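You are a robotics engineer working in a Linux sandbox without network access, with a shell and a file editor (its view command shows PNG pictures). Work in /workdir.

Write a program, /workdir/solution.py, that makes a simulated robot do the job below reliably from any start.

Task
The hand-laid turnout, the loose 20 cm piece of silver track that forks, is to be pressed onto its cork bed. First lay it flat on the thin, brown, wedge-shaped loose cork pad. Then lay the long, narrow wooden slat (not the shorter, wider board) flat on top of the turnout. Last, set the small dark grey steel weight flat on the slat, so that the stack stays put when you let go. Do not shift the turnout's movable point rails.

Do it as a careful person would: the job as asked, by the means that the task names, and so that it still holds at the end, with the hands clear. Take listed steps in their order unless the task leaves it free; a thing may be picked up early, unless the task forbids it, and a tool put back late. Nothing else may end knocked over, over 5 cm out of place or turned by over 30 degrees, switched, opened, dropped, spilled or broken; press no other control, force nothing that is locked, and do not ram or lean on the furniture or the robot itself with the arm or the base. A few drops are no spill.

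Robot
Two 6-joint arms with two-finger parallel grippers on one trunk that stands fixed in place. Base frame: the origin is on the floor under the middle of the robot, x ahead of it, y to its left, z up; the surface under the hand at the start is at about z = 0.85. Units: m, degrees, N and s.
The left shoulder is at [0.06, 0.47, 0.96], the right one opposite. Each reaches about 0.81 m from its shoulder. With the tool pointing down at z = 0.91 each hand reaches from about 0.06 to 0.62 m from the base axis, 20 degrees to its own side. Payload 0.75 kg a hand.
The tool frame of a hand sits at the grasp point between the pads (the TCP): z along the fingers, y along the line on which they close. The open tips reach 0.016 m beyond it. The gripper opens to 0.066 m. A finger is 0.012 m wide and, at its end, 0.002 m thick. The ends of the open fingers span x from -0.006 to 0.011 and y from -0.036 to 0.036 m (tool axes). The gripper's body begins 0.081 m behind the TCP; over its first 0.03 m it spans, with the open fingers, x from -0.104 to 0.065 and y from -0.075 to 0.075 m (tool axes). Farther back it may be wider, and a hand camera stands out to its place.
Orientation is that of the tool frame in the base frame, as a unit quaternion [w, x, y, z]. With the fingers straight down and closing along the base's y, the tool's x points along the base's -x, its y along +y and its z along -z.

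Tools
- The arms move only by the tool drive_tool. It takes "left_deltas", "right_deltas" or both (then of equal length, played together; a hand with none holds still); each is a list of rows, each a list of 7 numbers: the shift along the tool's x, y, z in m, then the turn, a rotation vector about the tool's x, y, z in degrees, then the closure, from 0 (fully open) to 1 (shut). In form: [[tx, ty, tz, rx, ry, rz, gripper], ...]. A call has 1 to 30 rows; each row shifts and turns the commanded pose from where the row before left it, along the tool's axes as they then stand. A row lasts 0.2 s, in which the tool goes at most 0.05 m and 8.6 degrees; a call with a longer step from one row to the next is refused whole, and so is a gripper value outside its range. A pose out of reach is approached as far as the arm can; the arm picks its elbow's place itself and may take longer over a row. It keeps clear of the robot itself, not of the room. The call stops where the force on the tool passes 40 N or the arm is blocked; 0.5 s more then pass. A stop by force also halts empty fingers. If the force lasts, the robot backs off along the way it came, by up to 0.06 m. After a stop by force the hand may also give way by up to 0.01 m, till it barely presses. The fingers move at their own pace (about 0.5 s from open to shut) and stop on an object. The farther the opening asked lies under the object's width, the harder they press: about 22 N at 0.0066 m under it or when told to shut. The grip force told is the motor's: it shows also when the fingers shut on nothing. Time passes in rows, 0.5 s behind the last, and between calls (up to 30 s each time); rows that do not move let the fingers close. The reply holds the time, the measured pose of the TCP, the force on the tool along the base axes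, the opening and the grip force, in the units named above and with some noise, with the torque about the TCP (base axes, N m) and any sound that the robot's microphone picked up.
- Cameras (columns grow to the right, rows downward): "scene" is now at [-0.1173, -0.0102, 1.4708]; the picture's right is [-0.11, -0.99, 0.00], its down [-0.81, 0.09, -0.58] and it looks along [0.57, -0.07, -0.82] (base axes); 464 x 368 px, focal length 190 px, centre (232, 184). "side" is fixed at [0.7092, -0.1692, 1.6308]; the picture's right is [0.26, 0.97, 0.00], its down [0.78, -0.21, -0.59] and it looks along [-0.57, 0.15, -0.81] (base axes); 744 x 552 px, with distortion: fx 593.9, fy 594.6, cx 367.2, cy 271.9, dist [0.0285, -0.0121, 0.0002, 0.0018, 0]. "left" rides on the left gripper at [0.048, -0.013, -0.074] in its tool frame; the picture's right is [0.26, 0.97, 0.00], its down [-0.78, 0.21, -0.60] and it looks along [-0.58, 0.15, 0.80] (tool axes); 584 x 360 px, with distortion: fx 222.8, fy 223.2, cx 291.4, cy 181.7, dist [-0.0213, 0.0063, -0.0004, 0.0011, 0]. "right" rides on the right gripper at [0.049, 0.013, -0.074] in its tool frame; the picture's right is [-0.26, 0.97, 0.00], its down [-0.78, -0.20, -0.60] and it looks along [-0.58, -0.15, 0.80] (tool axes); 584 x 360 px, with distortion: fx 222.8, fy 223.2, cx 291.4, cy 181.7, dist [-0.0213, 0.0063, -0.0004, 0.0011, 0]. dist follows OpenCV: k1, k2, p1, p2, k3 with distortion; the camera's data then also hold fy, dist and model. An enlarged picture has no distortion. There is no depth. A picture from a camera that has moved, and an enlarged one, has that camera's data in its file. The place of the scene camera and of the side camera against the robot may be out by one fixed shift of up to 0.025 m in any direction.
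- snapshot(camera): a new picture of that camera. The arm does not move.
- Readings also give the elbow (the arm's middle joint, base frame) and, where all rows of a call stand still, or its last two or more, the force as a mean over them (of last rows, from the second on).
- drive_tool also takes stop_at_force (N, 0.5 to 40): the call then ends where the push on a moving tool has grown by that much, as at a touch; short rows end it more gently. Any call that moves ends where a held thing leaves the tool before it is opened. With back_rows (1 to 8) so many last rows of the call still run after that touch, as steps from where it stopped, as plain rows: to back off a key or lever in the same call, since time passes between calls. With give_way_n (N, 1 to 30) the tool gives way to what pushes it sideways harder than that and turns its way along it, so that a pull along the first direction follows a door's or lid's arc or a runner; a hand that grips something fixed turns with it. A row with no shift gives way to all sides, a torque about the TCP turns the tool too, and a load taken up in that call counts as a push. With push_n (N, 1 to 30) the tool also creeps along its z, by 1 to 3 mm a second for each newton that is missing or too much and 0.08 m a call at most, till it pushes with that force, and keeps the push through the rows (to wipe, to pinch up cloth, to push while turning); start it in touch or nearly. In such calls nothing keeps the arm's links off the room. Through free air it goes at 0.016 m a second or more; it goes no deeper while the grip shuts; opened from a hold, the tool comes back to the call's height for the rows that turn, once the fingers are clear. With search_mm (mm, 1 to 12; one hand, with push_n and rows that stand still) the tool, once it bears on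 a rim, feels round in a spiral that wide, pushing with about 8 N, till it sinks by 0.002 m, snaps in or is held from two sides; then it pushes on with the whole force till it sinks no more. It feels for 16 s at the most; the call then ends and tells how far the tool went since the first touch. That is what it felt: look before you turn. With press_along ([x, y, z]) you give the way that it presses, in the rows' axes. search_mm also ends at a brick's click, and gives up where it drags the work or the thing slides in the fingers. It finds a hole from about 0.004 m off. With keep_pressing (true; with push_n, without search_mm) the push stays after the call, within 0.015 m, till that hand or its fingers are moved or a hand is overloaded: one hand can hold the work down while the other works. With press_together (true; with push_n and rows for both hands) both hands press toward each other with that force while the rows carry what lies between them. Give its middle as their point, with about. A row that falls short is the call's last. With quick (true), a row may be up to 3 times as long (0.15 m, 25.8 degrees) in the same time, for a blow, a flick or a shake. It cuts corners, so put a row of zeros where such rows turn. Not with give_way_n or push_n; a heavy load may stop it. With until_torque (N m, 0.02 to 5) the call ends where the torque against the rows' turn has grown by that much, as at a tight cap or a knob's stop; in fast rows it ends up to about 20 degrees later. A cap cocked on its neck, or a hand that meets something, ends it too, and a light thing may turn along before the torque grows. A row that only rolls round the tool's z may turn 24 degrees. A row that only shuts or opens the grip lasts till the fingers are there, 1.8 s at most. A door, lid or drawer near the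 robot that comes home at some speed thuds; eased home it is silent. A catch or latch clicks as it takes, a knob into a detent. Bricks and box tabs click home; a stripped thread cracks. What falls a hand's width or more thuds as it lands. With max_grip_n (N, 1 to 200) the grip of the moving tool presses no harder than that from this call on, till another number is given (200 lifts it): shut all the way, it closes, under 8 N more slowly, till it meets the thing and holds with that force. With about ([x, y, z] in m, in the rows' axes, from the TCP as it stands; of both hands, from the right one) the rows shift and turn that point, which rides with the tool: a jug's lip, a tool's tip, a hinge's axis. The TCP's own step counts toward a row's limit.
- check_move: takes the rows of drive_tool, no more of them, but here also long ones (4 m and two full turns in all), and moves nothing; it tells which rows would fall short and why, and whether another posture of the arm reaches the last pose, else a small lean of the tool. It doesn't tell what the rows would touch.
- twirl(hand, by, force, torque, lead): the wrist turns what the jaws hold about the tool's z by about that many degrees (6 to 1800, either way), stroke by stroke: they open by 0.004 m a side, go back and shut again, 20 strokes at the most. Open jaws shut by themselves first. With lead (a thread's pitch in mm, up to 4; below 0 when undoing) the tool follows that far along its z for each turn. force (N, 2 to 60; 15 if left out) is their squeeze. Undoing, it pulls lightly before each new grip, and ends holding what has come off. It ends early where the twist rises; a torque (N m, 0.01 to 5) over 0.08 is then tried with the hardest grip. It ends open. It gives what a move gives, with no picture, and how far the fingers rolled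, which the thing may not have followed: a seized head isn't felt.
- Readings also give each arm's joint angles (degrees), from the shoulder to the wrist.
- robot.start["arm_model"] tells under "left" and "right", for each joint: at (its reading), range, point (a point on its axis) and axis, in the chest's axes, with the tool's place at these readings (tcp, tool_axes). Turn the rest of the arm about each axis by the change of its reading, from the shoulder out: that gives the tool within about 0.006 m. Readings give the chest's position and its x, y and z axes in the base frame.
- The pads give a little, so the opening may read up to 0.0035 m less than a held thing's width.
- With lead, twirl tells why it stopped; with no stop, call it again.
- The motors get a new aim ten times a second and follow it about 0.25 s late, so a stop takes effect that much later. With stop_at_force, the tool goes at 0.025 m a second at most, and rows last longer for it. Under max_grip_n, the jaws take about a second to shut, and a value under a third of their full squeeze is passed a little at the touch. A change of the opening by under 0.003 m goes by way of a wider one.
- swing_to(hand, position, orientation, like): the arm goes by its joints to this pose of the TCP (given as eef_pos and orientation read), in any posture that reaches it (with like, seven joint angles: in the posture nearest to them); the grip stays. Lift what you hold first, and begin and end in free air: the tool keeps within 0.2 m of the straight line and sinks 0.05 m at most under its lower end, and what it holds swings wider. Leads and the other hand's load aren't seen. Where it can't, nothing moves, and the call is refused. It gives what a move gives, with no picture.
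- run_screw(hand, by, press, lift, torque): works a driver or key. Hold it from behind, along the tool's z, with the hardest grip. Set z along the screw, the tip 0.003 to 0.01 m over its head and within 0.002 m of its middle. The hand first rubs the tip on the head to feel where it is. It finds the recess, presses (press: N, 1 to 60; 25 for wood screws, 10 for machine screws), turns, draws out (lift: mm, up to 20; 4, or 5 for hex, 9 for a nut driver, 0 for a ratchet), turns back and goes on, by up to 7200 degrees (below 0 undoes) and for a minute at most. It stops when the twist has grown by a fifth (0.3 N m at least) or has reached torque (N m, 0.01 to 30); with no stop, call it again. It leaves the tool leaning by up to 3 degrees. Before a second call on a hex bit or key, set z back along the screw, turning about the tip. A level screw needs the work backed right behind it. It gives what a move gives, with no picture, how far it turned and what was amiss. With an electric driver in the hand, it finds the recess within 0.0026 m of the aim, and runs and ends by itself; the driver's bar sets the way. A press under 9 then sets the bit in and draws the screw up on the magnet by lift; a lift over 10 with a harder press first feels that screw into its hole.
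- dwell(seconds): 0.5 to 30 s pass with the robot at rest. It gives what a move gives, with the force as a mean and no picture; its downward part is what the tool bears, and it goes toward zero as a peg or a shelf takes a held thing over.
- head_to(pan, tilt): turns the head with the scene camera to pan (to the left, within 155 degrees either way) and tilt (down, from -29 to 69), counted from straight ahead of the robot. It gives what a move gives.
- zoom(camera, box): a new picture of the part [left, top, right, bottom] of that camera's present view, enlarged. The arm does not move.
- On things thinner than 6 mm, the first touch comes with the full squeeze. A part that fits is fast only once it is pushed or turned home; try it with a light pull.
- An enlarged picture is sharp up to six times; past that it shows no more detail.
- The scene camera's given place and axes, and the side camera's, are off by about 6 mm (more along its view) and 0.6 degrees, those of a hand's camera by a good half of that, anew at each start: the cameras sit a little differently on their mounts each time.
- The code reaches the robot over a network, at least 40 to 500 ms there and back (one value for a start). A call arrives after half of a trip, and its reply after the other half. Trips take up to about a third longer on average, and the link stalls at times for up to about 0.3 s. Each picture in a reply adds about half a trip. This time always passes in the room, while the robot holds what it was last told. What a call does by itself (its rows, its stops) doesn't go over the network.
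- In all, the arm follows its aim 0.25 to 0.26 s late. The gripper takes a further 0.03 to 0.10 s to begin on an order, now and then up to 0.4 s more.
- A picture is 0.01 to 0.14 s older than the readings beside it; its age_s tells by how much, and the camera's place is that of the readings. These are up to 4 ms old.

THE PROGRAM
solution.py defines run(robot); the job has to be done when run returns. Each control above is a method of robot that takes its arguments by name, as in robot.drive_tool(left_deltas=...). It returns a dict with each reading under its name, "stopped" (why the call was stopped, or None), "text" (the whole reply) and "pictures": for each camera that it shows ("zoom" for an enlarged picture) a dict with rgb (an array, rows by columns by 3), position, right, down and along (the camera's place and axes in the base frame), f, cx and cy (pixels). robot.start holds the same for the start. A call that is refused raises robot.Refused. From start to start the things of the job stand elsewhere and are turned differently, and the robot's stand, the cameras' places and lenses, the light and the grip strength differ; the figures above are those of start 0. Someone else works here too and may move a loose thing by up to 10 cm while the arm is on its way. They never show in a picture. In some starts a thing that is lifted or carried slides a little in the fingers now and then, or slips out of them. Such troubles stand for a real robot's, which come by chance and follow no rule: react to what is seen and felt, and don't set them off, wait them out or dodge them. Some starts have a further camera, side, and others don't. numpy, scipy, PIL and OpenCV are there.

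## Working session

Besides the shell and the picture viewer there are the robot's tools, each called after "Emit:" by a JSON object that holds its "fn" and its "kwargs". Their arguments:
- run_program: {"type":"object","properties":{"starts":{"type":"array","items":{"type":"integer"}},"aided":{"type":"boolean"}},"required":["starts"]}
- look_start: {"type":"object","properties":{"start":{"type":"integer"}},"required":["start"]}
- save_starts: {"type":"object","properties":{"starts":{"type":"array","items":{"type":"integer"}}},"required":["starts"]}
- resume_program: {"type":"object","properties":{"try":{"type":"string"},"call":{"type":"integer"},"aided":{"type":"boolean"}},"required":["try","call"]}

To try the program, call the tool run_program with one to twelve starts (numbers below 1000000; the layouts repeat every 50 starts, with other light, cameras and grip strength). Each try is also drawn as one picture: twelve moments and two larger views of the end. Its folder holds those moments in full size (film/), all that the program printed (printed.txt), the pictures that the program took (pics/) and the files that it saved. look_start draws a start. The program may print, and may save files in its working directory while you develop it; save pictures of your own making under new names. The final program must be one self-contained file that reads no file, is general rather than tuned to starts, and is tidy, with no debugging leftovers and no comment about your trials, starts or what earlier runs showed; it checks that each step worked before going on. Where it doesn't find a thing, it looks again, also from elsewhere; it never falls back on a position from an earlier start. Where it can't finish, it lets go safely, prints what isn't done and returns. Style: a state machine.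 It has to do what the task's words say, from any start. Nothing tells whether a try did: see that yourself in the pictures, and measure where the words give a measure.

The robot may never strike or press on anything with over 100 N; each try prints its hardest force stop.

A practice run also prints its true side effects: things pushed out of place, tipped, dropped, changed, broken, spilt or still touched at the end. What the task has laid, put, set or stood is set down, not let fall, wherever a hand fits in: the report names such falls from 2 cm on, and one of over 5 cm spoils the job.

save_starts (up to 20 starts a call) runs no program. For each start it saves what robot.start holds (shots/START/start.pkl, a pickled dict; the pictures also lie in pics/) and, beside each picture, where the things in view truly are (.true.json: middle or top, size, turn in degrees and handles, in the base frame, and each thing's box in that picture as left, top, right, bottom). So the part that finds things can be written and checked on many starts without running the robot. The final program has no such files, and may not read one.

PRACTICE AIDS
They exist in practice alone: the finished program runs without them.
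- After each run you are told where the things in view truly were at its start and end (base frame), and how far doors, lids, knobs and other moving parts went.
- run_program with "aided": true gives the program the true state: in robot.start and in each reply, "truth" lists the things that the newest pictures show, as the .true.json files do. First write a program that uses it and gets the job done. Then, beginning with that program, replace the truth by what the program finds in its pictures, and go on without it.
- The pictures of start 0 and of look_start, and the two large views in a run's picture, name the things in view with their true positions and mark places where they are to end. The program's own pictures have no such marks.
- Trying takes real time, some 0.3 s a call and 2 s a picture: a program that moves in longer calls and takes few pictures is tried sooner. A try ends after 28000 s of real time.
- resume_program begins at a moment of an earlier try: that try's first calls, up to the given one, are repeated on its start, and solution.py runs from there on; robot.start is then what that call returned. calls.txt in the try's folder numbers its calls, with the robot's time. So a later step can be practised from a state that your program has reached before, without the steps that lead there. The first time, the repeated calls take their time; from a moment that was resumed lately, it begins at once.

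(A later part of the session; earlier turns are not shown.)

Emit:
{"fn": "run_program", "kwargs": {"starts": [2,6,14,15,17,18,19,22,25,27,29], "aided": true}}

```text
start 2: the program ran to its end; ended at 281 s after 176 calls; force stops 0; side effects: none; picture: runs/016_start2/film.png
truly, at the start (base frame, m): hand-laid turnout middle [0.359, -0.06, 0.851], turned -90.0 degrees; cork turnout pad middle [0.307, -0.247, 0.851], turned -102.0 degrees; wooden slat middle [0.454, 0.108, 0.852], turned -75.0 degrees; steel gluing weight middle [0.369, 0.104, 0.86], turned 73.0 degrees; point blades middle [0.326, -0.052, 0.852], turned to 0.0 degrees (shut 0.0, open 1.0); throw bar middle [0.273, -0.048, 0.851], slid to 0.0 (shut 0.0, open 0.002); basswood tie board middle [0.522, -0.38, 0.851], turned -90.0 degrees; sanding block middle [0.535, 0.275, 0.865], turned -86.0 degrees; dried glue flake middle [0.626, -0.116, 0.85], turned -90.0 degrees; tie stub middle [0.585, 0.074, 0.851], turned -40.0 degrees; needle file middle [0.629, -0.088, 0.851], turned -55.0 degrees; glue spreader middle [0.61, 0.08, 0.852], turned -90.0 degrees; scrap of sandpaper middle [0.62, 0.026, 0.852]; art brush middle [0.39, -0.535, 0.855], turned -2.0 degrees; track cleaning block middle [0.615, 0.28, 0.859], turned -82.0 degrees; black plastic chip middle [0.727, -0.098, 0.851], turned -90.0 degrees
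truly, at the end (base frame, m): hand-laid turnout middle [0.296, -0.25, 0.854], turned 175.0 degrees; cork turnout pad middle [0.308, -0.246, 0.851], turned -102.0 degrees; wooden slat middle [0.304, -0.249, 0.858], turned -99.0 degrees; steel gluing weight middle [0.305, -0.247, 0.87], turned 82.0 degrees; point blades middle [0.307, -0.218, 0.855], turned to 0.6 degrees (shut 0.0, open 1.0); throw bar middle [0.316, -0.166, 0.854], slid to 0.0009 (shut 0.0, open 0.002); art brush middle [0.39, -0.535, 0.855], turned -2.0 degrees; tie stain jar lid middle [0.39, -0.61, 0.895], turned -90.0 degrees; tie stain jar middle [0.39, -0.61, 0.874], turned -90.0 degrees; basswood tie board middle [0.522, -0.38, 0.851], turned -90.0 degrees; sanding block middle [0.535, 0.275, 0.865], turned -86.0 degrees; pencil middle [0.515, 0.5, 0.854], turned -87.0 degrees; teaspoon middle [0.29, -0.65, 0.857], turned -85.0 degrees; offcut of ties middle [0.565, 0.46, 0.851], turned -75.0 degrees; spool of solder middle [0.598, 0.38, 0.866], turned -90.0 degrees; tumbler middle [0.49, -0.65, 0.896], turned -90.0 degrees
truly, parts that move: point blades turns from 0 (shut) to 1 (open) degrees: 0 at the start, 0 to 0.6 on the way, 0.6 at the end; throw bar slides from 0 (shut) to 2 (open) mm: 0 at the start, 0 to 0.9 on the way, 0.9 at the end; nippers handle turns from 0 (shut) to 56 (open) degrees: -0 at the start, -0 to -0 on the way, -0 at the end
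transport: left arm: stopped in row 8 (left hand): the held thing left the tool; the commanded pose is now the measured one
Done: turnout on the cork pad, slat on the turnout, weight on the slat.

start 6: the program ran to its end; ended at 365 s after 222 calls; force stops 0; side effects: none; picture: runs/016_start6/film.png
truly, at the start (base frame, m): hand-laid turnout middle [0.359, -0.01, 0.851], turned -90.0 degrees; cork turnout pad middle [0.359, -0.203, 0.851], turned 94.0 degrees; wooden slat middle [0.447, 0.192, 0.852], turned -7.0 degrees; steel gluing weight middle [0.327, 0.084, 0.86], turned -121.0 degrees; point blades middle [0.326, -0.002, 0.852], turned to 0.0 degrees (shut 0.0, open 1.0); throw bar middle [0.273, 0.001, 0.851], slid to 0.0 (shut 0.0, open 0.002); tie stub middle [0.585, 0.124, 0.851], turned -40.0 degrees; glue spreader middle [0.61, 0.13, 0.852], turned -90.0 degrees; sanding block middle [0.535, 0.325, 0.865], turned -86.0 degrees; basswood tie board middle [0.522, -0.33, 0.851], turned -90.0 degrees; scrap of sandpaper middle [0.62, 0.076, 0.852]; needle file middle [0.629, -0.039, 0.851], turned -55.0 degrees; track cleaning block middle [0.615, 0.33, 0.859], turned -82.0 degrees; art brush middle [0.39, -0.485, 0.855], turned -2.0 degrees; nippers handle middle [0.724, 0.17, 0.857], turned to -0.0 degrees (shut 0.0, open 56.0); yellow foam shim middle [0.721, 0.009, 0.851], turned -90.0 degrees
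truly, at the end (base frame, m): hand-laid turnout middle [0.369, -0.198, 0.854], turned 11.0 degrees; cork turnout pad middle [0.359, -0.203, 0.851], turned 94.0 degrees; wooden slat middle [0.362, -0.201, 0.858], turned -82.0 degrees; steel gluing weight middle [0.363, -0.204, 0.87], turned -82.0 degrees; throw bar middle [0.374, -0.284, 0.854], slid to 0.0 (shut 0.0, open 0.002); point blades middle [0.367, -0.232, 0.855], turned to 0.0 degrees (shut 0.0, open 1.0); tie stain jar lid middle [0.39, -0.56, 0.895], turned -90.0 degrees; art brush middle [0.39, -0.485, 0.855], turned -2.0 degrees; tie stain jar middle [0.39, -0.56, 0.874], turned -90.0 degrees; teaspoon middle [0.29, -0.6, 0.857], turned -85.0 degrees; basswood tie board middle [0.522, -0.33, 0.851], turned -90.0 degrees; sanding block middle [0.535, 0.325, 0.865], turned -86.0 degrees; tumbler middle [0.49, -0.6, 0.896], turned -90.0 degrees; pencil middle [0.515, 0.55, 0.854], turned -87.0 degrees; paper cup middle [0.39, -0.69, 0.906], turned -90.0 degrees; spool of solder middle [0.598, 0.43, 0.866], turned -90.0 degrees
truly, parts that move: point blades turns from 0 (shut) to 1 (open) degrees: 0 at the start, 0 to 0 on the way, 0 at the end; throw bar slides from 0 (shut) to 2 (open) mm: 0 at the start, 0 to 0 on the way, 0 at the end; nippers handle turns from 0 (shut) to 56 (open) degrees: -0 at the start, -0 to -0 on the way, -0 at the end
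transport: left arm: stopped in row 7 (left hand): the held thing left the tool; the commanded pose is now the measured one
transport: right arm: stopped in row 10 (right hand): the held thing left the tool; the commanded pose is now the measured one
transport: right arm: stopped in row 9 (right hand): the held thing left the tool; the commanded pose is now the measured one
transport: right arm: stopped in row 18 (right hand): the held thing left the tool; the commanded pose is now the measured one
Done: turnout on the cork pad, slat on the turnout, weight on the slat.

start 14: the program ran to its end; ended at 345 s after 184 calls; force stops 0; side effects: none; picture: runs/016_start14/film.png
truly, at the start (base frame, m): hand-laid turnout middle [0.309, -0.01, 0.851], turned -90.0 degrees; cork turnout pad middle [0.346, -0.197, 0.851], turned 81.0 degrees; wooden slat middle [0.399, 0.184, 0.852], turned 26.0 degrees; steel gluing weight middle [0.24, 0.153, 0.86], turned 171.0 degrees; point blades middle [0.276, -0.002, 0.852], turned to 0.0 degrees (shut 0.0, open 1.0); sanding block middle [0.485, 0.325, 0.865], turned -86.0 degrees; throw bar middle [0.223, 0.001, 0.851], slid to 0.0 (shut 0.0, open 0.002); tie stub middle [0.535, 0.124, 0.851], turned -40.0 degrees; glue spreader middle [0.56, 0.13, 0.852], turned -90.0 degrees; basswood tie board middle [0.472, -0.33, 0.851], turned -90.0 degrees; track cleaning block middle [0.565, 0.33, 0.859], turned -82.0 degrees; scrap of sandpaper middle [0.57, 0.076, 0.852]; needle file middle [0.579, -0.039, 0.851], turned -55.0 degrees; spool of solder middle [0.548, 0.43, 0.866], turned -90.0 degrees; nippers handle middle [0.674, 0.17, 0.857], turned to -0.0 degrees (shut 0.0, open 56.0); art brush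 middle [0.34, -0.485, 0.855], turned -2.0 degrees
truly, at the end (base frame, m): hand-laid turnout middle [0.355, -0.194, 0.854], turned -2.0 degrees; cork turnout pad middle [0.346, -0.197, 0.851], turned 81.0 degrees; wooden slat middle [0.348, -0.196, 0.858], turned -95.0 degrees; steel gluing weight middle [0.349, -0.198, 0.87], turned 85.0 degrees; throw bar middle [0.341, -0.279, 0.854], slid to 0.0 (shut 0.0, open 0.002); tie stain jar lid middle [0.34, -0.56, 0.895], turned -90.0 degrees; art brush middle [0.34, -0.485, 0.855], turned -2.0 degrees; point blades middle [0.346, -0.227, 0.855], turned to 0.0 degrees (shut 0.0, open 1.0); tie stain jar middle [0.34, -0.56, 0.874], turned -90.0 degrees; basswood tie board middle [0.472, -0.33, 0.851], turned -90.0 degrees; sanding block middle [0.485, 0.325, 0.865], turned -86.0 degrees; teaspoon middle [0.24, -0.6, 0.857], turned -85.0 degrees; tumbler middle [0.44, -0.6, 0.896], turned -90.0 degrees; pencil middle [0.465, 0.55, 0.854], turned -87.0 degrees; spool of solder middle [0.548, 0.43, 0.866], turned -90.0 degrees; paper cup middle [0.34, -0.69, 0.906], turned -90.0 degrees
truly, parts that move: point blades turns from 0 (shut) to 1 (open) degrees: 0 at the start, 0 to 0 on the way, 0 at the end; throw bar slides from 0 (shut) to 2 (open) mm: 0 at the start, 0 to 0 on the way, 0 at the end; nippers handle turns from 0 (shut) to 56 (open) degrees: -0 at the start, -0 to -0 on the way, -0 at the end
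approach: the turnout is not where it was
Done: turnout on the cork pad, slat on the turnout, weight on the slat.

start 15: the program ran to its end; ended at 580 s after 298 calls; force stops 0; side effects: none; picture: runs/016_start15/film.png
truly, at the start (base frame, m): hand-laid turnout middle [0.359, -0.06, 0.851], turned -90.0 degrees; cork turnout pad middle [0.288, -0.166, 0.851], turned -90.0 degrees; wooden slat middle [0.432, 0.059, 0.852], turned 65.0 degrees; steel gluing weight middle [0.303, 0.076, 0.86], turned 153.0 degrees; point blades middle [0.326, -0.052, 0.852], turned to 0.0 degrees (shut 0.0, open 1.0); throw bar middle [0.273, -0.049, 0.851], slid to 0.0 (shut 0.0, open 0.002); sanding block middle [0.535, 0.275, 0.865], turned -86.0 degrees; glue spreader middle [0.61, 0.08, 0.852], turned -90.0 degrees; scrap of sandpaper middle [0.62, 0.026, 0.852]; track cleaning block middle [0.615, 0.28, 0.859], turned -82.0 degrees; needle file middle [0.629, -0.089, 0.851], turned -55.0 degrees; basswood tie board middle [0.522, -0.38, 0.851], turned -90.0 degrees; nippers handle middle [0.724, 0.12, 0.857], turned to -0.0 degrees (shut 0.0, open 56.0); spool of solder middle [0.598, 0.38, 0.866], turned -90.0 degrees; yellow foam shim middle [0.721, -0.041, 0.851], turned -90.0 degrees
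truly, at the end (base frame, m): hand-laid turnout middle [0.279, -0.166, 0.854], turned -178.0 degrees; cork turnout pad middle [0.293, -0.161, 0.851], turned -91.0 degrees; wooden slat middle [0.288, -0.165, 0.858], turned 89.0 degrees; steel gluing weight middle [0.288, -0.166, 0.87], turned 89.0 degrees; art brush middle [0.39, -0.535, 0.855], turned -2.0 degrees; tie stain jar lid middle [0.39, -0.61, 0.895], turned -90.0 degrees; point blades middle [0.287, -0.133, 0.855], turned to 0.0 degrees (shut 0.0, open 1.0); tie stain jar middle [0.39, -0.61, 0.874], turned -90.0 degrees; basswood tie board middle [0.522, -0.38, 0.851], turned -90.0 degrees; sanding block middle [0.535, 0.275, 0.865], turned -86.0 degrees; throw bar middle [0.288, -0.08, 0.854], slid to 0.0 (shut 0.0, open 0.002); pencil middle [0.515, 0.5, 0.854], turned -87.0 degrees; teaspoon middle [0.29, -0.65, 0.857], turned -85.0 degrees; spool of solder middle [0.598, 0.38, 0.866], turned -90.0 degrees; tumbler middle [0.49, -0.65, 0.896], turned -90.0 degrees; paper cup middle [0.39, -0.74, 0.906], turned -90.0 degrees
truly, parts that move: point blades turns from 0 (shut) to 1 (open) degrees: 0 at the start, 0 to 0 on the way, 0 at the end; throw bar slides from 0 (shut) to 2 (open) mm: 0 at the start, 0 to 0 on the way, 0 at the end; nippers handle turns from 0 (shut) to 56 (open) degrees: -0 at the start, -0 to -0 on the way, -0 at the end
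approach: the turnout is not where it was
transport: right arm: stopped in row 14 (right hand): the held thing left the tool; the commanded pose is now the measured one
transport: right arm: stopped in row 6 (right hand): the held thing left the tool; the commanded pose is now the measured one
Done: turnout on the cork pad, slat on the turnout, weight on the slat.

start 17: the program ran to its end; ended at 263 s after 150 calls; force stops 0; side effects: none; picture: runs/016_start17/film.png
truly, at the start (base frame, m): hand-laid turnout middle [0.359, -0.06, 0.851], turned -90.0 degrees; cork turnout pad middle [0.466, -0.208, 0.851], turned -73.0 degrees; wooden slat middle [0.401, 0.143, 0.852], turned -116.0 degrees; steel gluing weight middle [0.391, -0.013, 0.86], turned -5.0 degrees; point blades middle [0.326, -0.052, 0.852], turned to 0.0 degrees (shut 0.0, open 1.0); throw bar middle [0.273, -0.048, 0.851], slid to 0.0 (shut 0.0, open 0.002); basswood tie board middle [0.522, -0.38, 0.851], turned -90.0 degrees; sanding block middle [0.535, 0.275, 0.865], turned -86.0 degrees; glue spreader middle [0.61, 0.08, 0.852], turned -90.0 degrees; needle file middle [0.629, -0.088, 0.851], turned -55.0 degrees; scrap of sandpaper middle [0.62, 0.026, 0.852]; track cleaning block middle [0.615, 0.28, 0.859], turned -82.0 degrees; art brush middle [0.39, -0.535, 0.855], turned -2.0 degrees; black plastic chip middle [0.727, -0.098, 0.851], turned -90.0 degrees; white styrene chip middle [0.712, -0.053, 0.851], turned -90.0 degrees; nippers handle middle [0.724, 0.12, 0.857], turned to -0.0 degrees (shut 0.0, open 56.0)
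truly, at the end (base frame, m): hand-laid turnout middle [0.457, -0.216, 0.854], turned -156.0 degrees; cork turnout pad middle [0.466, -0.208, 0.851], turned -73.0 degrees; wooden slat middle [0.461, -0.209, 0.858], turned 111.0 degrees; steel gluing weight middle [0.461, -0.21, 0.87], turned -69.0 degrees; art brush middle [0.39, -0.535, 0.855], turned -2.0 degrees; tie stain jar lid middle [0.39, -0.61, 0.895], turned -90.0 degrees; basswood tie board middle [0.522, -0.38, 0.851], turned -90.0 degrees; tie stain jar middle [0.39, -0.61, 0.874], turned -90.0 degrees; point blades middle [0.451, -0.182, 0.855], turned to 0.0 degrees (shut 0.0, open 1.0); sanding block middle [0.535, 0.275, 0.865], turned -86.0 degrees; throw bar middle [0.432, -0.133, 0.854], slid to 0.0 (shut 0.0, open 0.002); pencil middle [0.515, 0.5, 0.854], turned -87.0 degrees; teaspoon middle [0.29, -0.65, 0.857], turned -85.0 degrees; spool of solder middle [0.598, 0.38, 0.866], turned -90.0 degrees; tumbler middle [0.49, -0.65, 0.896], turned -90.0 degrees; paper cup middle [0.39, -0.74, 0.906], turned -90.0 degrees
truly, parts that move: point blades turns from 0 (shut) to 1 (open) degrees: 0 at the start, 0 to 0 on the way, 0 at the end; throw bar slides from 0 (shut) to 2 (open) mm: 0 at the start, 0 to 0 on the way, 0 at the end; nippers handle turns from 0 (shut) to 56 (open) degrees: -0 at the start, -0 to -0 on the way, -0 at the end
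transport: left arm: stopped in row 8 (left hand): the held thing left the tool; the commanded pose is now the measured one
Done: turnout on the cork pad, slat on the turnout, weight on the slat.

start 18: the program ran to its end; ended at 322 s after 166 calls; force stops 0; side effects: none; picture: runs/016_start18/film.png
truly, at the start (base frame, m): hand-laid turnout middle [0.359, -0.06, 0.851], turned -90.0 degrees; cork turnout pad middle [0.433, -0.214, 0.851], turned 35.0 degrees; wooden slat middle [0.445, 0.177, 0.852], turned 91.0 degrees; steel gluing weight middle [0.343, 0.097, 0.86], turned 141.0 degrees; throw bar middle [0.273, -0.048, 0.851], slid to 0.0 (shut 0.0, open 0.002); point blades middle [0.326, -0.052, 0.852], turned to 0.0 degrees (shut 0.0, open 1.0); sanding block middle [0.535, 0.275, 0.865], turned -86.0 degrees; glue spreader middle [0.61, 0.08, 0.852], turned -90.0 degrees; scrap of sandpaper middle [0.62, 0.026, 0.852]; track cleaning block middle [0.615, 0.28, 0.859], turned -82.0 degrees; spool of solder middle [0.598, 0.38, 0.866], turned -90.0 degrees; needle file middle [0.629, -0.088, 0.851], turned -55.0 degrees; dried glue flake middle [0.626, -0.116, 0.85], turned -90.0 degrees; nippers handle middle [0.724, 0.12, 0.857], turned to -0.0 degrees (shut 0.0, open 56.0); offcut of ties middle [0.565, 0.46, 0.851], turned -75.0 degrees; basswood tie board middle [0.522, -0.38, 0.851], turned -90.0 degrees
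truly, at the end (base frame, m): hand-laid turnout middle [0.443, -0.221, 0.854], turned -49.0 degrees; cork turnout pad middle [0.434, -0.214, 0.851], turned 35.0 degrees; wooden slat middle [0.437, -0.216, 0.858], turned 39.0 degrees; steel gluing weight middle [0.437, -0.217, 0.87], turned 39.0 degrees; point blades middle [0.412, -0.237, 0.855], turned to 0.0 degrees (shut 0.0, open 1.0); art brush middle [0.39, -0.535, 0.855], turned -2.0 degrees; tie stain jar lid middle [0.39, -0.61, 0.895], turned -90.0 degrees; basswood tie board middle [0.522, -0.38, 0.851], turned -90.0 degrees; tie stain jar middle [0.39, -0.61, 0.874], turned -90.0 degrees; sanding block middle [0.535, 0.275, 0.865], turned -86.0 degrees; pencil middle [0.515, 0.5, 0.854], turned -87.0 degrees; teaspoon middle [0.29, -0.65, 0.857], turned -85.0 degrees; offcut of ties middle [0.565, 0.46, 0.851], turned -75.0 degrees; spool of solder middle [0.598, 0.38, 0.866], turned -90.0 degrees; offcut of ties middle [0.58, 0.495, 0.851], turned -35.0 degrees; tumbler middle [0.49, -0.65, 0.896], turned -90.0 degrees
truly, parts that move: throw bar slides from 0 (shut) to 2 (open) mm: 0 at the start, 0 to 0 on the way, 0 at the end; point blades turns from 0 (shut) to 1 (open) degrees: 0 at the start, 0 to 0 on the way, 0 at the end; nippers handle turns from 0 (shut) to 56 (open) degrees: -0 at the start, -0 to -0 on the way, -0 at the end
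approach: the turnout is not where it was
transport: left arm: stopped in row 17 (left hand): the held thing left the tool; the commanded pose is now the measured one
Done: turnout on the cork pad, slat on the turnout, weight on the slat.

start 19: the program ran to its end; ended at 392 s after 204 calls; force stops 0; side effects: none; picture: runs/016_start19/film.png
truly, at the start (base frame, m): hand-laid turnout middle [0.309, -0.06, 0.851], turned -90.0 degrees; cork turnout pad middle [0.404, -0.184, 0.851], turned -81.0 degrees; wooden slat middle [0.411, 0.137, 0.852], turned 180.0 degrees; steel gluing weight middle [0.419, 0.041, 0.86], turned 174.0 degrees; point blades middle [0.276, -0.052, 0.852], turned to 0.0 degrees (shut 0.0, open 1.0); sanding block middle [0.485, 0.275, 0.865], turned -86.0 degrees; tie stub middle [0.535, 0.074, 0.851], turned -40.0 degrees; throw bar middle [0.223, -0.048, 0.851], slid to 0.0 (shut 0.0, open 0.002); glue spreader middle [0.56, 0.08, 0.852], turned -90.0 degrees; scrap of sandpaper middle [0.57, 0.026, 0.852]; track cleaning block middle [0.565, 0.28, 0.859], turned -82.0 degrees; dried glue flake middle [0.576, -0.116, 0.85], turned -90.0 degrees; needle file middle [0.579, -0.088, 0.851], turned -55.0 degrees; basswood tie board middle [0.472, -0.38, 0.851], turned -90.0 degrees; nippers handle middle [0.674, 0.12, 0.857], turned to -0.0 degrees (shut 0.0, open 56.0); spool of solder middle [0.548, 0.38, 0.866], turned -90.0 degrees
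truly, at the end (base frame, m): hand-laid turnout middle [0.393, -0.19, 0.854], turned -164.0 degrees; cork turnout pad middle [0.401, -0.185, 0.851], turned -81.0 degrees; wooden slat middle [0.396, -0.187, 0.858], turned 103.0 degrees; steel gluing weight middle [0.397, -0.188, 0.87], turned 103.0 degrees; art brush middle [0.34, -0.535, 0.855], turned -2.0 degrees; tie stain jar lid middle [0.34, -0.61, 0.895], turned -90.0 degrees; basswood tie board middle [0.472, -0.38, 0.851], turned -90.0 degrees; sanding block middle [0.485, 0.275, 0.865], turned -86.0 degrees; tie stain jar middle [0.34, -0.61, 0.874], turned -90.0 degrees; pencil middle [0.465, 0.5, 0.854], turned -87.0 degrees; point blades middle [0.391, -0.156, 0.855], turned to 0.0 degrees (shut 0.0, open 1.0); spool of solder middle [0.548, 0.38, 0.866], turned -90.0 degrees; throw bar middle [0.38, -0.105, 0.854], slid to 0.0 (shut 0.0, open 0.002); teaspoon middle [0.24, -0.65, 0.857], turned -85.0 degrees; tumbler middle [0.44, -0.65, 0.896], turned -90.0 degrees; track cleaning block middle [0.565, 0.28, 0.859], turned -82.0 degrees
truly, parts that move: point blades turns from 0 (shut) to 1 (open) degrees: 0 at the start, 0 to 0 on the way, 0 at the end; throw bar slides from 0 (shut) to 2 (open) mm: 0 at the start, 0 to 0 on the way, 0 at the end; nippers handle turns from 0 (shut) to 56 (open) degrees: -0 at the start, -0 to -0 on the way, -0 at the end
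approach: the slat is not where it was
transport: left arm: stopped in row 12 (left hand): the held thing left the tool; the commanded pose is now the measured one
Done: turnout on the cork pad, slat on the turnout, weight on the slat.

start 22: the program ran to its end; ended at 192 s after 110 calls; force stops 0; side effects: none; picture: runs/016_start22/film.png
truly, at the start (base frame, m): hand-laid turnout middle [0.309, 0.04, 0.851], turned -90.0 degrees; cork turnout pad middle [0.27, -0.063, 0.851], turned -134.0 degrees; wooden slat middle [0.352, 0.28, 0.852], turned 81.0 degrees; steel gluing weight middle [0.386, 0.107, 0.86], turned -16.0 degrees; point blades middle [0.276, 0.048, 0.852], turned to 0.0 degrees (shut 0.0, open 1.0); throw bar middle [0.223, 0.051, 0.851], slid to 0.0 (shut 0.0, open 0.002); sanding block middle [0.485, 0.375, 0.865], turned -86.0 degrees; glue spreader middle [0.56, 0.18, 0.852], turned -90.0 degrees; scrap of sandpaper middle [0.57, 0.126, 0.852]; track cleaning block middle [0.565, 0.38, 0.859], turned -82.0 degrees; spool of solder middle [0.548, 0.48, 0.866], turned -90.0 degrees; basswood tie board middle [0.472, -0.28, 0.851], turned -90.0 degrees; needle file middle [0.579, 0.011, 0.851], turned -55.0 degrees; dried glue flake middle [0.576, -0.016, 0.85], turned -90.0 degrees; nippers handle middle [0.674, 0.22, 0.857], turned to -0.0 degrees (shut 0.0, open 56.0); yellow foam shim middle [0.671, 0.059, 0.851], turned -90.0 degrees
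truly, at the end (base frame, m): hand-laid turnout middle [0.257, -0.057, 0.854], turned 142.0 degrees; cork turnout pad middle [0.267, -0.06, 0.851], turned -133.0 degrees; wooden slat middle [0.26, -0.063, 0.858], turned 49.0 degrees; steel gluing weight middle [0.26, -0.063, 0.87], turned -131.0 degrees; tie stain jar lid middle [0.34, -0.51, 0.895], turned -90.0 degrees; art brush middle [0.34, -0.435, 0.855], turned -2.0 degrees; tie stain jar middle [0.34, -0.51, 0.874], turned -90.0 degrees; teaspoon middle [0.24, -0.55, 0.857], turned -85.0 degrees; sanding block middle [0.485, 0.375, 0.865], turned -86.0 degrees; tumbler middle [0.44, -0.55, 0.896], turned -90.0 degrees; basswood tie board middle [0.472, -0.28, 0.851], turned -90.0 degrees; paper cup middle [0.34, -0.64, 0.906], turned -90.0 degrees; sponge middle [0.54, -0.48, 0.866]; track cleaning block middle [0.565, 0.38, 0.859], turned -82.0 degrees; spool of solder middle [0.548, 0.48, 0.866], turned -90.0 degrees; pencil middle [0.465, 0.6, 0.854], turned -87.0 degrees
truly, parts that move: point blades turns from 0 (shut) to 1 (open) degrees: 0 at the start, 0 to 0 on the way, 0 at the end; throw bar slides from 0 (shut) to 2 (open) mm: 0 at the start, 0 to 0 on the way, 0 at the end; nippers handle turns from 0 (shut) to 56 (open) degrees: -0 at the start, -0 to -0 on the way, -0 at the end
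approach: the turnout is not where it was
Done: turnout on the cork pad, slat on the turnout, weight on the slat.

start 25: the program ran to its end; ended at 254 s after 153 calls; force stops 0; side effects: none; picture: runs/016_start25/film.png
truly, at the start (base frame, m): hand-laid turnout middle [0.359, -0.06, 0.851], turned -90.0 degrees; cork turnout pad middle [0.444, -0.234, 0.851], turned 135.0 degrees; wooden slat middle [0.375, 0.107, 0.852], turned 1.0 degrees; steel gluing weight middle [0.347, -0.001, 0.86], turned -73.0 degrees; throw bar middle [0.273, -0.049, 0.851], slid to 0.0 (shut 0.0, open 0.002); point blades middle [0.326, -0.052, 0.852], turned to 0.0 degrees (shut 0.0, open 1.0); basswood tie board middle [0.522, -0.38, 0.851], turned -90.0 degrees; sanding block middle [0.535, 0.275, 0.865], turned -86.0 degrees; art brush middle [0.39, -0.535, 0.855], turned -2.0 degrees; dried glue flake middle [0.626, -0.116, 0.85], turned -90.0 degrees; glue spreader middle [0.61, 0.08, 0.852], turned -90.0 degrees; needle file middle [0.629, -0.089, 0.851], turned -55.0 degrees; scrap of sandpaper middle [0.62, 0.026, 0.852]; tie stain jar lid middle [0.39, -0.61, 0.895], turned -90.0 degrees; track cleaning block middle [0.615, 0.28, 0.859], turned -82.0 degrees; tie stain jar middle [0.39, -0.61, 0.874], turned -90.0 degrees
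truly, at the end (base frame, m): hand-laid turnout middle [0.451, -0.223, 0.854], turned 52.0 degrees; cork turnout pad middle [0.445, -0.233, 0.851], turned 135.0 degrees; wooden slat middle [0.449, -0.228, 0.858], turned 139.0 degrees; steel gluing weight middle [0.45, -0.228, 0.87], turned 139.0 degrees; art brush middle [0.39, -0.535, 0.855], turned -2.0 degrees; tie stain jar lid middle [0.39, -0.61, 0.895], turned -90.0 degrees; point blades middle [0.472, -0.25, 0.855], turned to 0.0 degrees (shut 0.0, open 1.0); tie stain jar middle [0.39, -0.61, 0.874], turned -90.0 degrees; basswood tie board middle [0.522, -0.38, 0.851], turned -90.0 degrees; throw bar middle [0.512, -0.285, 0.854], slid to 0.0 (shut 0.0, open 0.002); sanding block middle [0.535, 0.275, 0.865], turned -86.0 degrees; pencil middle [0.515, 0.5, 0.854], turned -87.0 degrees; teaspoon middle [0.29, -0.65, 0.857], turned -85.0 degrees; spool of solder middle [0.598, 0.38, 0.866], turned -90.0 degrees; tumbler middle [0.49, -0.65, 0.896], turned -90.0 degrees; paper cup middle [0.39, -0.74, 0.906], turned -90.0 degrees
truly, parts that move: throw bar slides from 0 (shut) to 2 (open) mm: 0 at the start, 0 to 0 on the way, 0 at the end; point blades turns from 0 (shut) to 1 (open) degrees: 0 at the start, 0 to 0 on the way, 0 at the end; nippers handle turns from 0 (shut) to 56 (open) degrees: -0 at the start, -0 to -0 on the way, -0 at the end
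Done: turnout on the cork pad, slat on the turnout, weight on the slat.

start 27: the program ran to its end; ended at 331 s after 203 calls; force stops 0; side effects: none; picture: runs/016_start27/film.png
truly, at the start (base frame, m): hand-laid turnout middle [0.409, -0.06, 0.851], turned -90.0 degrees; cork turnout pad middle [0.323, -0.267, 0.851], turned 81.0 degrees; wooden slat middle [0.462, 0.09, 0.852], turned 140.0 degrees; steel gluing weight middle [0.313, 0.125, 0.86], turned 97.0 degrees; throw bar middle [0.323, -0.048, 0.851], slid to 0.0 (shut 0.0, open 0.002); point blades middle [0.376, -0.052, 0.852], turned to 0.0 degrees (shut 0.0, open 1.0); sanding block middle [0.585, 0.275, 0.865], turned -86.0 degrees; tie stub middle [0.635, 0.074, 0.851], turned -40.0 degrees; glue spreader middle [0.66, 0.08, 0.852], turned -90.0 degrees; scrap of sandpaper middle [0.67, 0.026, 0.852]; track cleaning block middle [0.665, 0.28, 0.859], turned -82.0 degrees; spool of solder middle [0.648, 0.38, 0.866], turned -90.0 degrees
truly, at the end (base frame, m): hand-laid turnout middle [0.339, -0.273, 0.854], turned -3.0 degrees; cork turnout pad middle [0.328, -0.268, 0.851], turned 80.0 degrees; wooden slat middle [0.333, -0.272, 0.858], turned 85.0 degrees; steel gluing weight middle [0.333, -0.274, 0.87], turned 85.0 degrees; throw bar middle [0.324, -0.357, 0.854], slid to 0.0 (shut 0.0, open 0.002); point blades middle [0.33, -0.305, 0.855], turned to 0.0 degrees (shut 0.0, open 1.0); art brush middle [0.44, -0.535, 0.855], turned -2.0 degrees; tie stain jar lid middle [0.44, -0.61, 0.895], turned -90.0 degrees; tie stain jar middle [0.44, -0.61, 0.874], turned -90.0 degrees; basswood tie board middle [0.572, -0.38, 0.851], turned -90.0 degrees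; teaspoon middle [0.34, -0.65, 0.857], turned -85.0 degrees; sanding block middle [0.585, 0.275, 0.865], turned -86.0 degrees; pencil middle [0.565, 0.5, 0.854], turned -87.0 degrees
truly, parts that move: throw bar slides from 0 (shut) to 2 (open) mm: 0 at the start, 0 to 0 on the way, 0 at the end; point blades turns from 0 (shut) to 1 (open) degrees: 0 at the start, 0 to 0 on the way, 0 at the end; nippers handle turns from 0 (shut) to 56 (open) degrees: -0 at the start, -0 to -0 on the way, -0 at the end
Done: turnout on the cork pad, slat on the turnout, weight on the slat.

start 29: the program ran to its end; ended at 313 s after 164 calls; force stops 0; side effects: none; picture: runs/016_start29/film.png
truly, at the start (base frame, m): hand-laid turnout middle [0.309, -0.06, 0.851], turned -90.0 degrees; cork turnout pad middle [0.241, -0.129, 0.851], turned -14.0 degrees; wooden slat middle [0.442, 0.059, 0.852], turned 57.0 degrees; steel gluing weight middle [0.333, 0.057, 0.86], turned -40.0 degrees; point blades middle [0.276, -0.052, 0.852], turned to 0.0 degrees (shut 0.0, open 1.0); basswood tie board middle [0.472, -0.38, 0.851], turned -90.0 degrees; throw bar middle [0.223, -0.048, 0.851], slid to 0.0 (shut 0.0, open 0.002); needle file middle [0.579, -0.088, 0.851], turned -55.0 degrees; art brush middle [0.34, -0.535, 0.855], turned -2.0 degrees; sanding block middle [0.485, 0.275, 0.865], turned -86.0 degrees; glue spreader middle [0.56, 0.08, 0.852], turned -90.0 degrees; scrap of sandpaper middle [0.57, 0.026, 0.852]; black plastic chip middle [0.677, -0.098, 0.851], turned -90.0 degrees; tie stain jar lid middle [0.34, -0.61, 0.895], turned -90.0 degrees; yellow foam shim middle [0.671, -0.041, 0.851], turned -90.0 degrees; track cleaning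 block middle [0.565, 0.28, 0.859], turned -82.0 degrees
truly, at the end (base frame, m): hand-laid turnout middle [0.243, -0.141, 0.854], turned -97.0 degrees; cork turnout pad middle [0.241, -0.13, 0.851], turned -14.0 degrees; wooden slat middle [0.242, -0.132, 0.858], turned -10.0 degrees; steel gluing weight middle [0.243, -0.132, 0.87], turned -10.0 degrees; art brush middle [0.34, -0.535, 0.855], turned -2.0 degrees; tie stain jar lid middle [0.34, -0.61, 0.895], turned -90.0 degrees; basswood tie board middle [0.472, -0.38, 0.851], turned -90.0 degrees; sanding block middle [0.485, 0.275, 0.865], turned -86.0 degrees; tie stain jar middle [0.34, -0.61, 0.874], turned -90.0 degrees; point blades middle [0.211, -0.129, 0.855], turned to 0.0 degrees (shut 0.0, open 1.0); pencil middle [0.465, 0.5, 0.854], turned -87.0 degrees; throw bar middle [0.159, -0.119, 0.854], slid to 0.0 (shut 0.0, open 0.002); spool of solder middle [0.548, 0.38, 0.866], turned -90.0 degrees; teaspoon middle [0.24, -0.65, 0.857], turned -85.0 degrees; tumbler middle [0.44, -0.65, 0.896], turned -90.0 degrees; track cleaning block middle [0.565, 0.28, 0.859], turned -82.0 degrees
truly, parts that move: point blades turns from 0 (shut) to 1 (open) degrees: 0 at the start, 0 to 0 on the way, 0 at the end; throw bar slides from 0 (shut) to 2 (open) mm: 0 at the start, 0 to 0 on the way, 0 at the end; nippers handle turns from 0 (shut) to 56 (open) degrees: -0 at the start, -0 to -0 on the way, -0 at the end
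transport: left arm: stopped in row 8 (left hand): the held thing left the tool; the commanded pose is now the measured one
Done: turnout on the cork pad, slat on the turnout, weight on the slat.
```

```bash
cd /workdir; python3 sm.py 016; cat runs/016_start2/trace.txt | head -120
```

```text
016_start2 calls 177 carries 5 T(6 -0.3 0 z854) S(-2 0.5 -1 z858) W(-2 0.7 1 z870) padmove 1 blades 0.6/0.6 | 135 left arm: stopped in row 8 (left hand): the held thing left  | regfail 0 
016_start6 calls 223 carries 8 T(4 0.5 0 z854) S(-2 0.1 0 z858) W(3 0.6 0 z870) padmove 0 blades 0.0/0.0 | 57 left arm: stopped in row 7 (left hand): the held thing left ; 110 right arm: stopped in row 10 (right hand): the held thing le; 163 right arm: stopped in row 9 (right hand): the held thing lef; 186 right arm: stopped in row 18 (right hand): the held thing le | regfail 0 
016_start14 calls 185 carries 6 T(4 2.4 0 z854) S(-3 -0.4 0 z858) W(2 1.2 0 z870) padmove 0 blades 0.0/0.0 | 12 the turnout is not where it was | regfail 0 
016_start15 calls 299 carries 10 T(5 -3.2 -4 z854) S(-1 1.7 0 z858) W(-1 -0.0 0 z870) padmove 7 blades 0.0/0.0 | 12 the turnout is not where it was; 33 right arm: stopped in row 14 (right hand): the held thing le; 60 right arm: stopped in row 6 (right hand): the held thing lef | regfail 0 
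016_start17 calls 151 carries 5 T(4 -0.2 0 z854) S(-5 -1.0 0 z858) W(-1 0.4 0 z870) padmove 0 blades 0.0/0.0 | 54 left arm: stopped in row 8 (left hand): the held thing left  | regfail 0 
016_start18 calls 167 carries 6 T(3 -0.0 -1 z854) S(-2 0.4 1 z858) W(-1 -0.8 0 z870) padmove 1 blades 0.0/0.0 | 12 the turnout is not where it was; 69 left arm: stopped in row 17 (left hand): the held thing left | regfail 0 
016_start19 calls 205 carries 7 T(3 2.1 0 z854) S(-2 -3.6 0 z858) W(-1 -0.7 0 z870) padmove 3 blades 0.0/0.0 | 47 the slat is not where it was; 71 left arm: stopped in row 12 (left hand): the held thing left | regfail 0 
016_start22 calls 111 carries 4 T(4 1.4 -2 z854) S(3 -1.0 0 z858) W(0 0.0 0 z870) padmove 4 blades 0.0/0.0 | 12 the turnout is not where it was | regfail 0 
016_start25 calls 154 carries 4 T(2 -0.4 0 z854) S(-2 -2.2 0 z858) W(-1 -0.7 0 z870) padmove 1 blades 0.0/0.0 |  | regfail 0 
016_start27 calls 204 carries 6 T(-4 -0.4 0 z854) S(0 -1.2 1 z858) W(-2 -0.2 0 z870) padmove 5 blades 0.0/0.0 |  | regfail 0 
016_start29 calls 165 carries 5 T(4 0.6 0 z854) S(-2 1.4 0 z858) W(1 0.2 0 z870) padmove 1 blades 0.0/0.0 | 61 left arm: stopped in row 8 (left hand): the held thing left  | regfail 0 
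  0   0.0 prepare
  6   4.7    find turnout (array([366.76, -54.76, 850.  ]), np.float64(-2.9)) 0.82
  6   4.7    find slat (array([463.65, 107.93, 850.  ]), np.float64(105.1)) 0.82
  6   4.7 calibrated [True, True] [0.4  0.31 0.  ] 1.0112
  6   4.7 survey
  8   4.7    find weight (array([370.51, 101.92, 850.  ]), np.float64(72.9)) 0.90
  8   4.7    find slat (array([457.27, 106.59, 850.  ]), np.float64(105.1)) 0.83
  8   4.7    find turnout (array([360.55, -54.11, 850.  ]), np.float64(-2.9)) 0.86
  8   4.7    find cork pad (array([ 306.8 , -246.67,  850.  ]), np.float64(-98.3)) 0.84
  8   4.7 decide
  8   4.7 PLAN turnout right offset -0.037 flip 180 pitch 0 seat [ 0.31 -0.25  0.85] -98 cost 1.2
  8   4.7 approach
 10  29.4    look [1.2  0.24 0.47] [ 0.79 -0.4   0.07] False
 10  29.4    confirm turnout [0.9  0.15 0.17] score 0.85 share 0.57
 12  33.5    look [-0.19 -0.16  0.45] [ 0.07 -0.02 -0.08] False
 12  33.5    confirm turnout [ 2.17  0.   -0.08] score 0.88 share 0.52
 12  33.5    settle [  1.88  -0.53 -14.84] [-0.13 -0.08  0.03]
 13  35.9    settle [ 0.58 -0.35 -9.55] [-0.13 -0.08  0.03]
 13  35.9 grasp
 14  37.0    down 6.4 [-0.47 -0.65  6.95] [0.24 0.19 0.09]
 15  38.3    down 4.2 [-0.29  0.16  3.96] [ 0.13  0.08 -0.02]
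 16  39.3    down 2.5 [1.   1.18 2.97] [-0.22 -0.25 -0.14]
 17  40.5    down 1.5 [-0.2   0.47  0.57] [-0.11 -0.25 -0.13]
 18  41.8    rub 0.0 -0.1
 19  42.8    down -0.6 [-0.19 -0.34  0.46] [ 0.13  0.08 -0.14]
 20  43.6    rub 1.5 -0.2
 21  45.2    pinch 7 19.2 8.7
 22  46.2    squeeze 18.4 29.6
 22  46.2    grasped [-0.18 -0.64  0.46] [0.01 0.09 0.09]
 24  48.0    look [-0.11  0.05 -0.29] [-0.07  0.05 -0.02] False
 24  48.0 transport
 24  48.0    way 0.19 direct 0.19 0j 0.5
 24  48.0    way 0.39 direct 0.67 (-30-90j) 0.5
 24  48.0    way 0.19 direct 0.19 0j 0.5
 24  48.0    travel [28, 28, 27]
 26  53.0    look [0.   0.56 0.41] [-0.02 -0.13 -0.04] False
 26  53.0    confirm cork pad [-0.9   0.22  0.  ] score 0.94 share 0.43
 26  53.0    way 0.06 direct 0.06 0j 0.5
 26  53.0    travel [27, 27, 27]
 29  57.0    look [0.22 0.26 0.16] [0.02 0.08 0.03] False
 29  57.0    settle [ -0.66  -0.08 -13.71] [ 0.28  0.12 -0.21]
 30  59.1    settle [-0.98 -0.17 -7.42] [0.03 0.06 0.12]
 30  59.1 set_down
 31  60.3    down 4.9 [ 1.08 -0.13  5.82] [ 0.05  0.01 -0.12]
 32  61.5    down 3.3 [-1.32  0.27  3.82] [ 0.06  0.02 -0.12]
 33  62.7    down 2.2 [-1.02  0.18  2.32] [ 0.06  0.02 -0.12]
 34  63.7    down 1.2 [-1.12  0.08  1.32] [-0.02  0.1  -0.12]
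 35  64.7    down 0.2 [-1.12  0.08  0.21] [-0.18  0.11 -0.12]
 35  64.7    landed [-1.23  0.04  0.35] [-0.18  0.11 -0.12]
 35  64.7 let_go
 38  70.3 survey
 40  70.3    find weight (array([370.51, 101.92, 850.  ]), np.float64(72.9)) 0.90
 40  70.3    find slat (array([457.27, 106.59, 850.  ]), np.float64(105.1)) 0.83
 40  70.3    find turnout (array([ 304.11, -252.91,  850.  ]), np.float64(-98.5)) 0.80
 40  70.3    find cork pad (array([ 306.33, -246.3 ,  850.  ]), np.float64(-98.3)) 0.85
 40  70.3 decide
 40  70.3 PLAN slat left offset 0.0 flip 180 pitch 0 spot [0.3  0.01 0.85] 90 cost 8.2
 40  70.3 approach
 42  80.9    look [-1.09 -2.44 -0.42] [-0.27 -0.04 -0.04] False
 42  80.9    confirm slat [-0.67  0.45 -0.05] score 0.85 share 0.75
 44  84.1    look [ 0.15 -0.91 -0.04] [ 0.05  0.   -0.14] False
 44  84.1    confirm slat [-0.53  0.45 -0.05] score 0.84 share 0.74
 44  84.1    settle [  2.04   2.9  -16.41] [ 0.1  -0.18  0.17]
 45  86.2    settle [ 0.06 -1.6  -7.68] [ 0.11 -0.19 -0.01]
 46  87.2    settle [-0.96 -0.53 -6.92] [0.04 0.3  0.14]
 46  87.2 grasp
 47  88.4    down 4.6 [0.36 0.14 5.45] [ 0.19 -0.19 -0.14]
 48  89.6    down 3.1 [-0.85  0.32  1.47] [0.08 0.04 0.02]
 49  90.9    rub 0.0 -0.1
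 50  92.0    down 0.1 [-0.75  0.31 -0.52] [ 0.15  0.13 -0.14]
 51  93.3    rub 0.1 0.2
 52  94.3    down -1.5 [ 0.35 -0.09 -0.95] [ 0.1  -0.12 -0.3 ]
 53  95.1    rub 0.5 0.0
 54  96.3    down -2.5 [ 0.13 -0.21 -0.71] [-0.04  0.27 -0.15]
 55  97.1    rub 0.1 -0.6
 56  98.3    down -3.5 [-0.36 -0.4  -0.61] [0.07 0.2  0.18]
 57  99.1    rub 0.1 0.1
 58 100.3    down -4.5 [-0.25 -0.5  -0.74] [-0.07  0.02  0.34]
 59 101.1    rub 0.6 0.1
 60 102.9    pinch 7 31.8 5.1
 61 104.3    squeeze 31.0 30.4
 61 104.3    grasped [ 1.15 -0.4  -0.66] [-0.05 -0.15  0.28]
 63 106.2    look [-0.14  0.12  0.07] [ 0.01 -0.04  0.04] False
 63 106.2 transport
 63 106.2    way 0.18 direct 0.18 0j 0.5
 63 106.2    travel [44, 44, 44]
 66 111.7    look [ 0.93 -0.94  0.75] [-0.15  0.17 -0.05] False
 66 111.7    settle [ -1.95   2.2  -15.2 ] [ 0.06 -0.17 -0.06]
 67 114.1    settle [ 1.49  0.25 -5.64] [-0.11 -0.32 -0.07]
 68 115.1    settle [ 1.19 -0.15 -5.13] [-0.19 -0.24 -0.15]
 68 115.1 set_down
 69 116.3    down 3.4 [-0.8  -0.15  2.79] [-0.05 -0.   -0.08]
 70 117.3    down 1.6 [-0.8  -0.15  2.69] [-0.05 -0.   -0.08]
 71 118.5    down 0.6 [-0.69 -0.15  2.58] [-0.13 -0.08 -0.08]
 72 119.7    down -0.4 [-0.5  -0.15  2.57] [-0.13 -0.08 -0.08]
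 73 120.9    down -1.4 [-0.3  -0.25  2.47] [-0.14 -0.08 -0.16]
 73 120.9    landed [-0.27 -0.29  2.46] [-0.14 -0.08 -0.16]
 73 120.9 let_go
 76 126.0 survey
 78 126.0    find weight (array([370.51, 101.92, 850.  ]), np.float64(72.9)) 0.90
 78 126.0    find slat (array([299.88,  13.33, 850.  ]), np.float64(90.3)) 0.89
 78 126.0    find turnout (array([ 304.16, -253.07,  850.  ]), np.float64(-98.6)) 0.80
 78 126.0    find cork pad (array([ 306.33, -246.3 ,  850.  ]), np.float64(-98.3)) 0.85
 78 126.0 decide
 78 126.0 PLAN slat right offset 0.0 flip 0 pitch 0 seat [ 0.3  -0.25  0.86] 81 cost 0.1
 78 126.0 approach
 80 135.0    look [-0.53 -0.73 -0.32] [-0.09 -0.05 -0.06] False
 80 135.0    confirm slat [-0.53  0.45  0.05] score 0.93 share 0.77
 82 138.8    look [0.19 0.38 0.23] [0.04 0.12 0.04] False
 82 138.8    confirm slat [-0.08  0.45  0.05] score 0.92 share 0.76
 82 138.8    settle [ -0.17  -0.83 -12.33] [-0.13 -0.05 -0.25]
 83 141.1    settle [ 0.12  0.87 -6.01] [ 0.11 -0.29 -0.25]
 83 141.1 grasp
 84 142.3    down 4.0 [-0.22 -1.36  4.51] [-0.27  0.13  0.25]
 85 143.5    down 2.7 [0.68 0.74 3.63] [ 0.21 -0.03 -0.24]
 86 144.7    down 1.7 [0.57 0.64 2.73] [ 0.29 -0.11 -0.24]
 87 145.9    rub 0.1 0.3
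 88 146.9    down 0.6 [-0.23  0.45  0.83] [ 0.05 -0.19  0.09]
 89 148.3    rub 0.0 0.0
 90 149.3    down -0.6 [0.07 0.25 0.32] [-0.12 -0.19  0.09]
```

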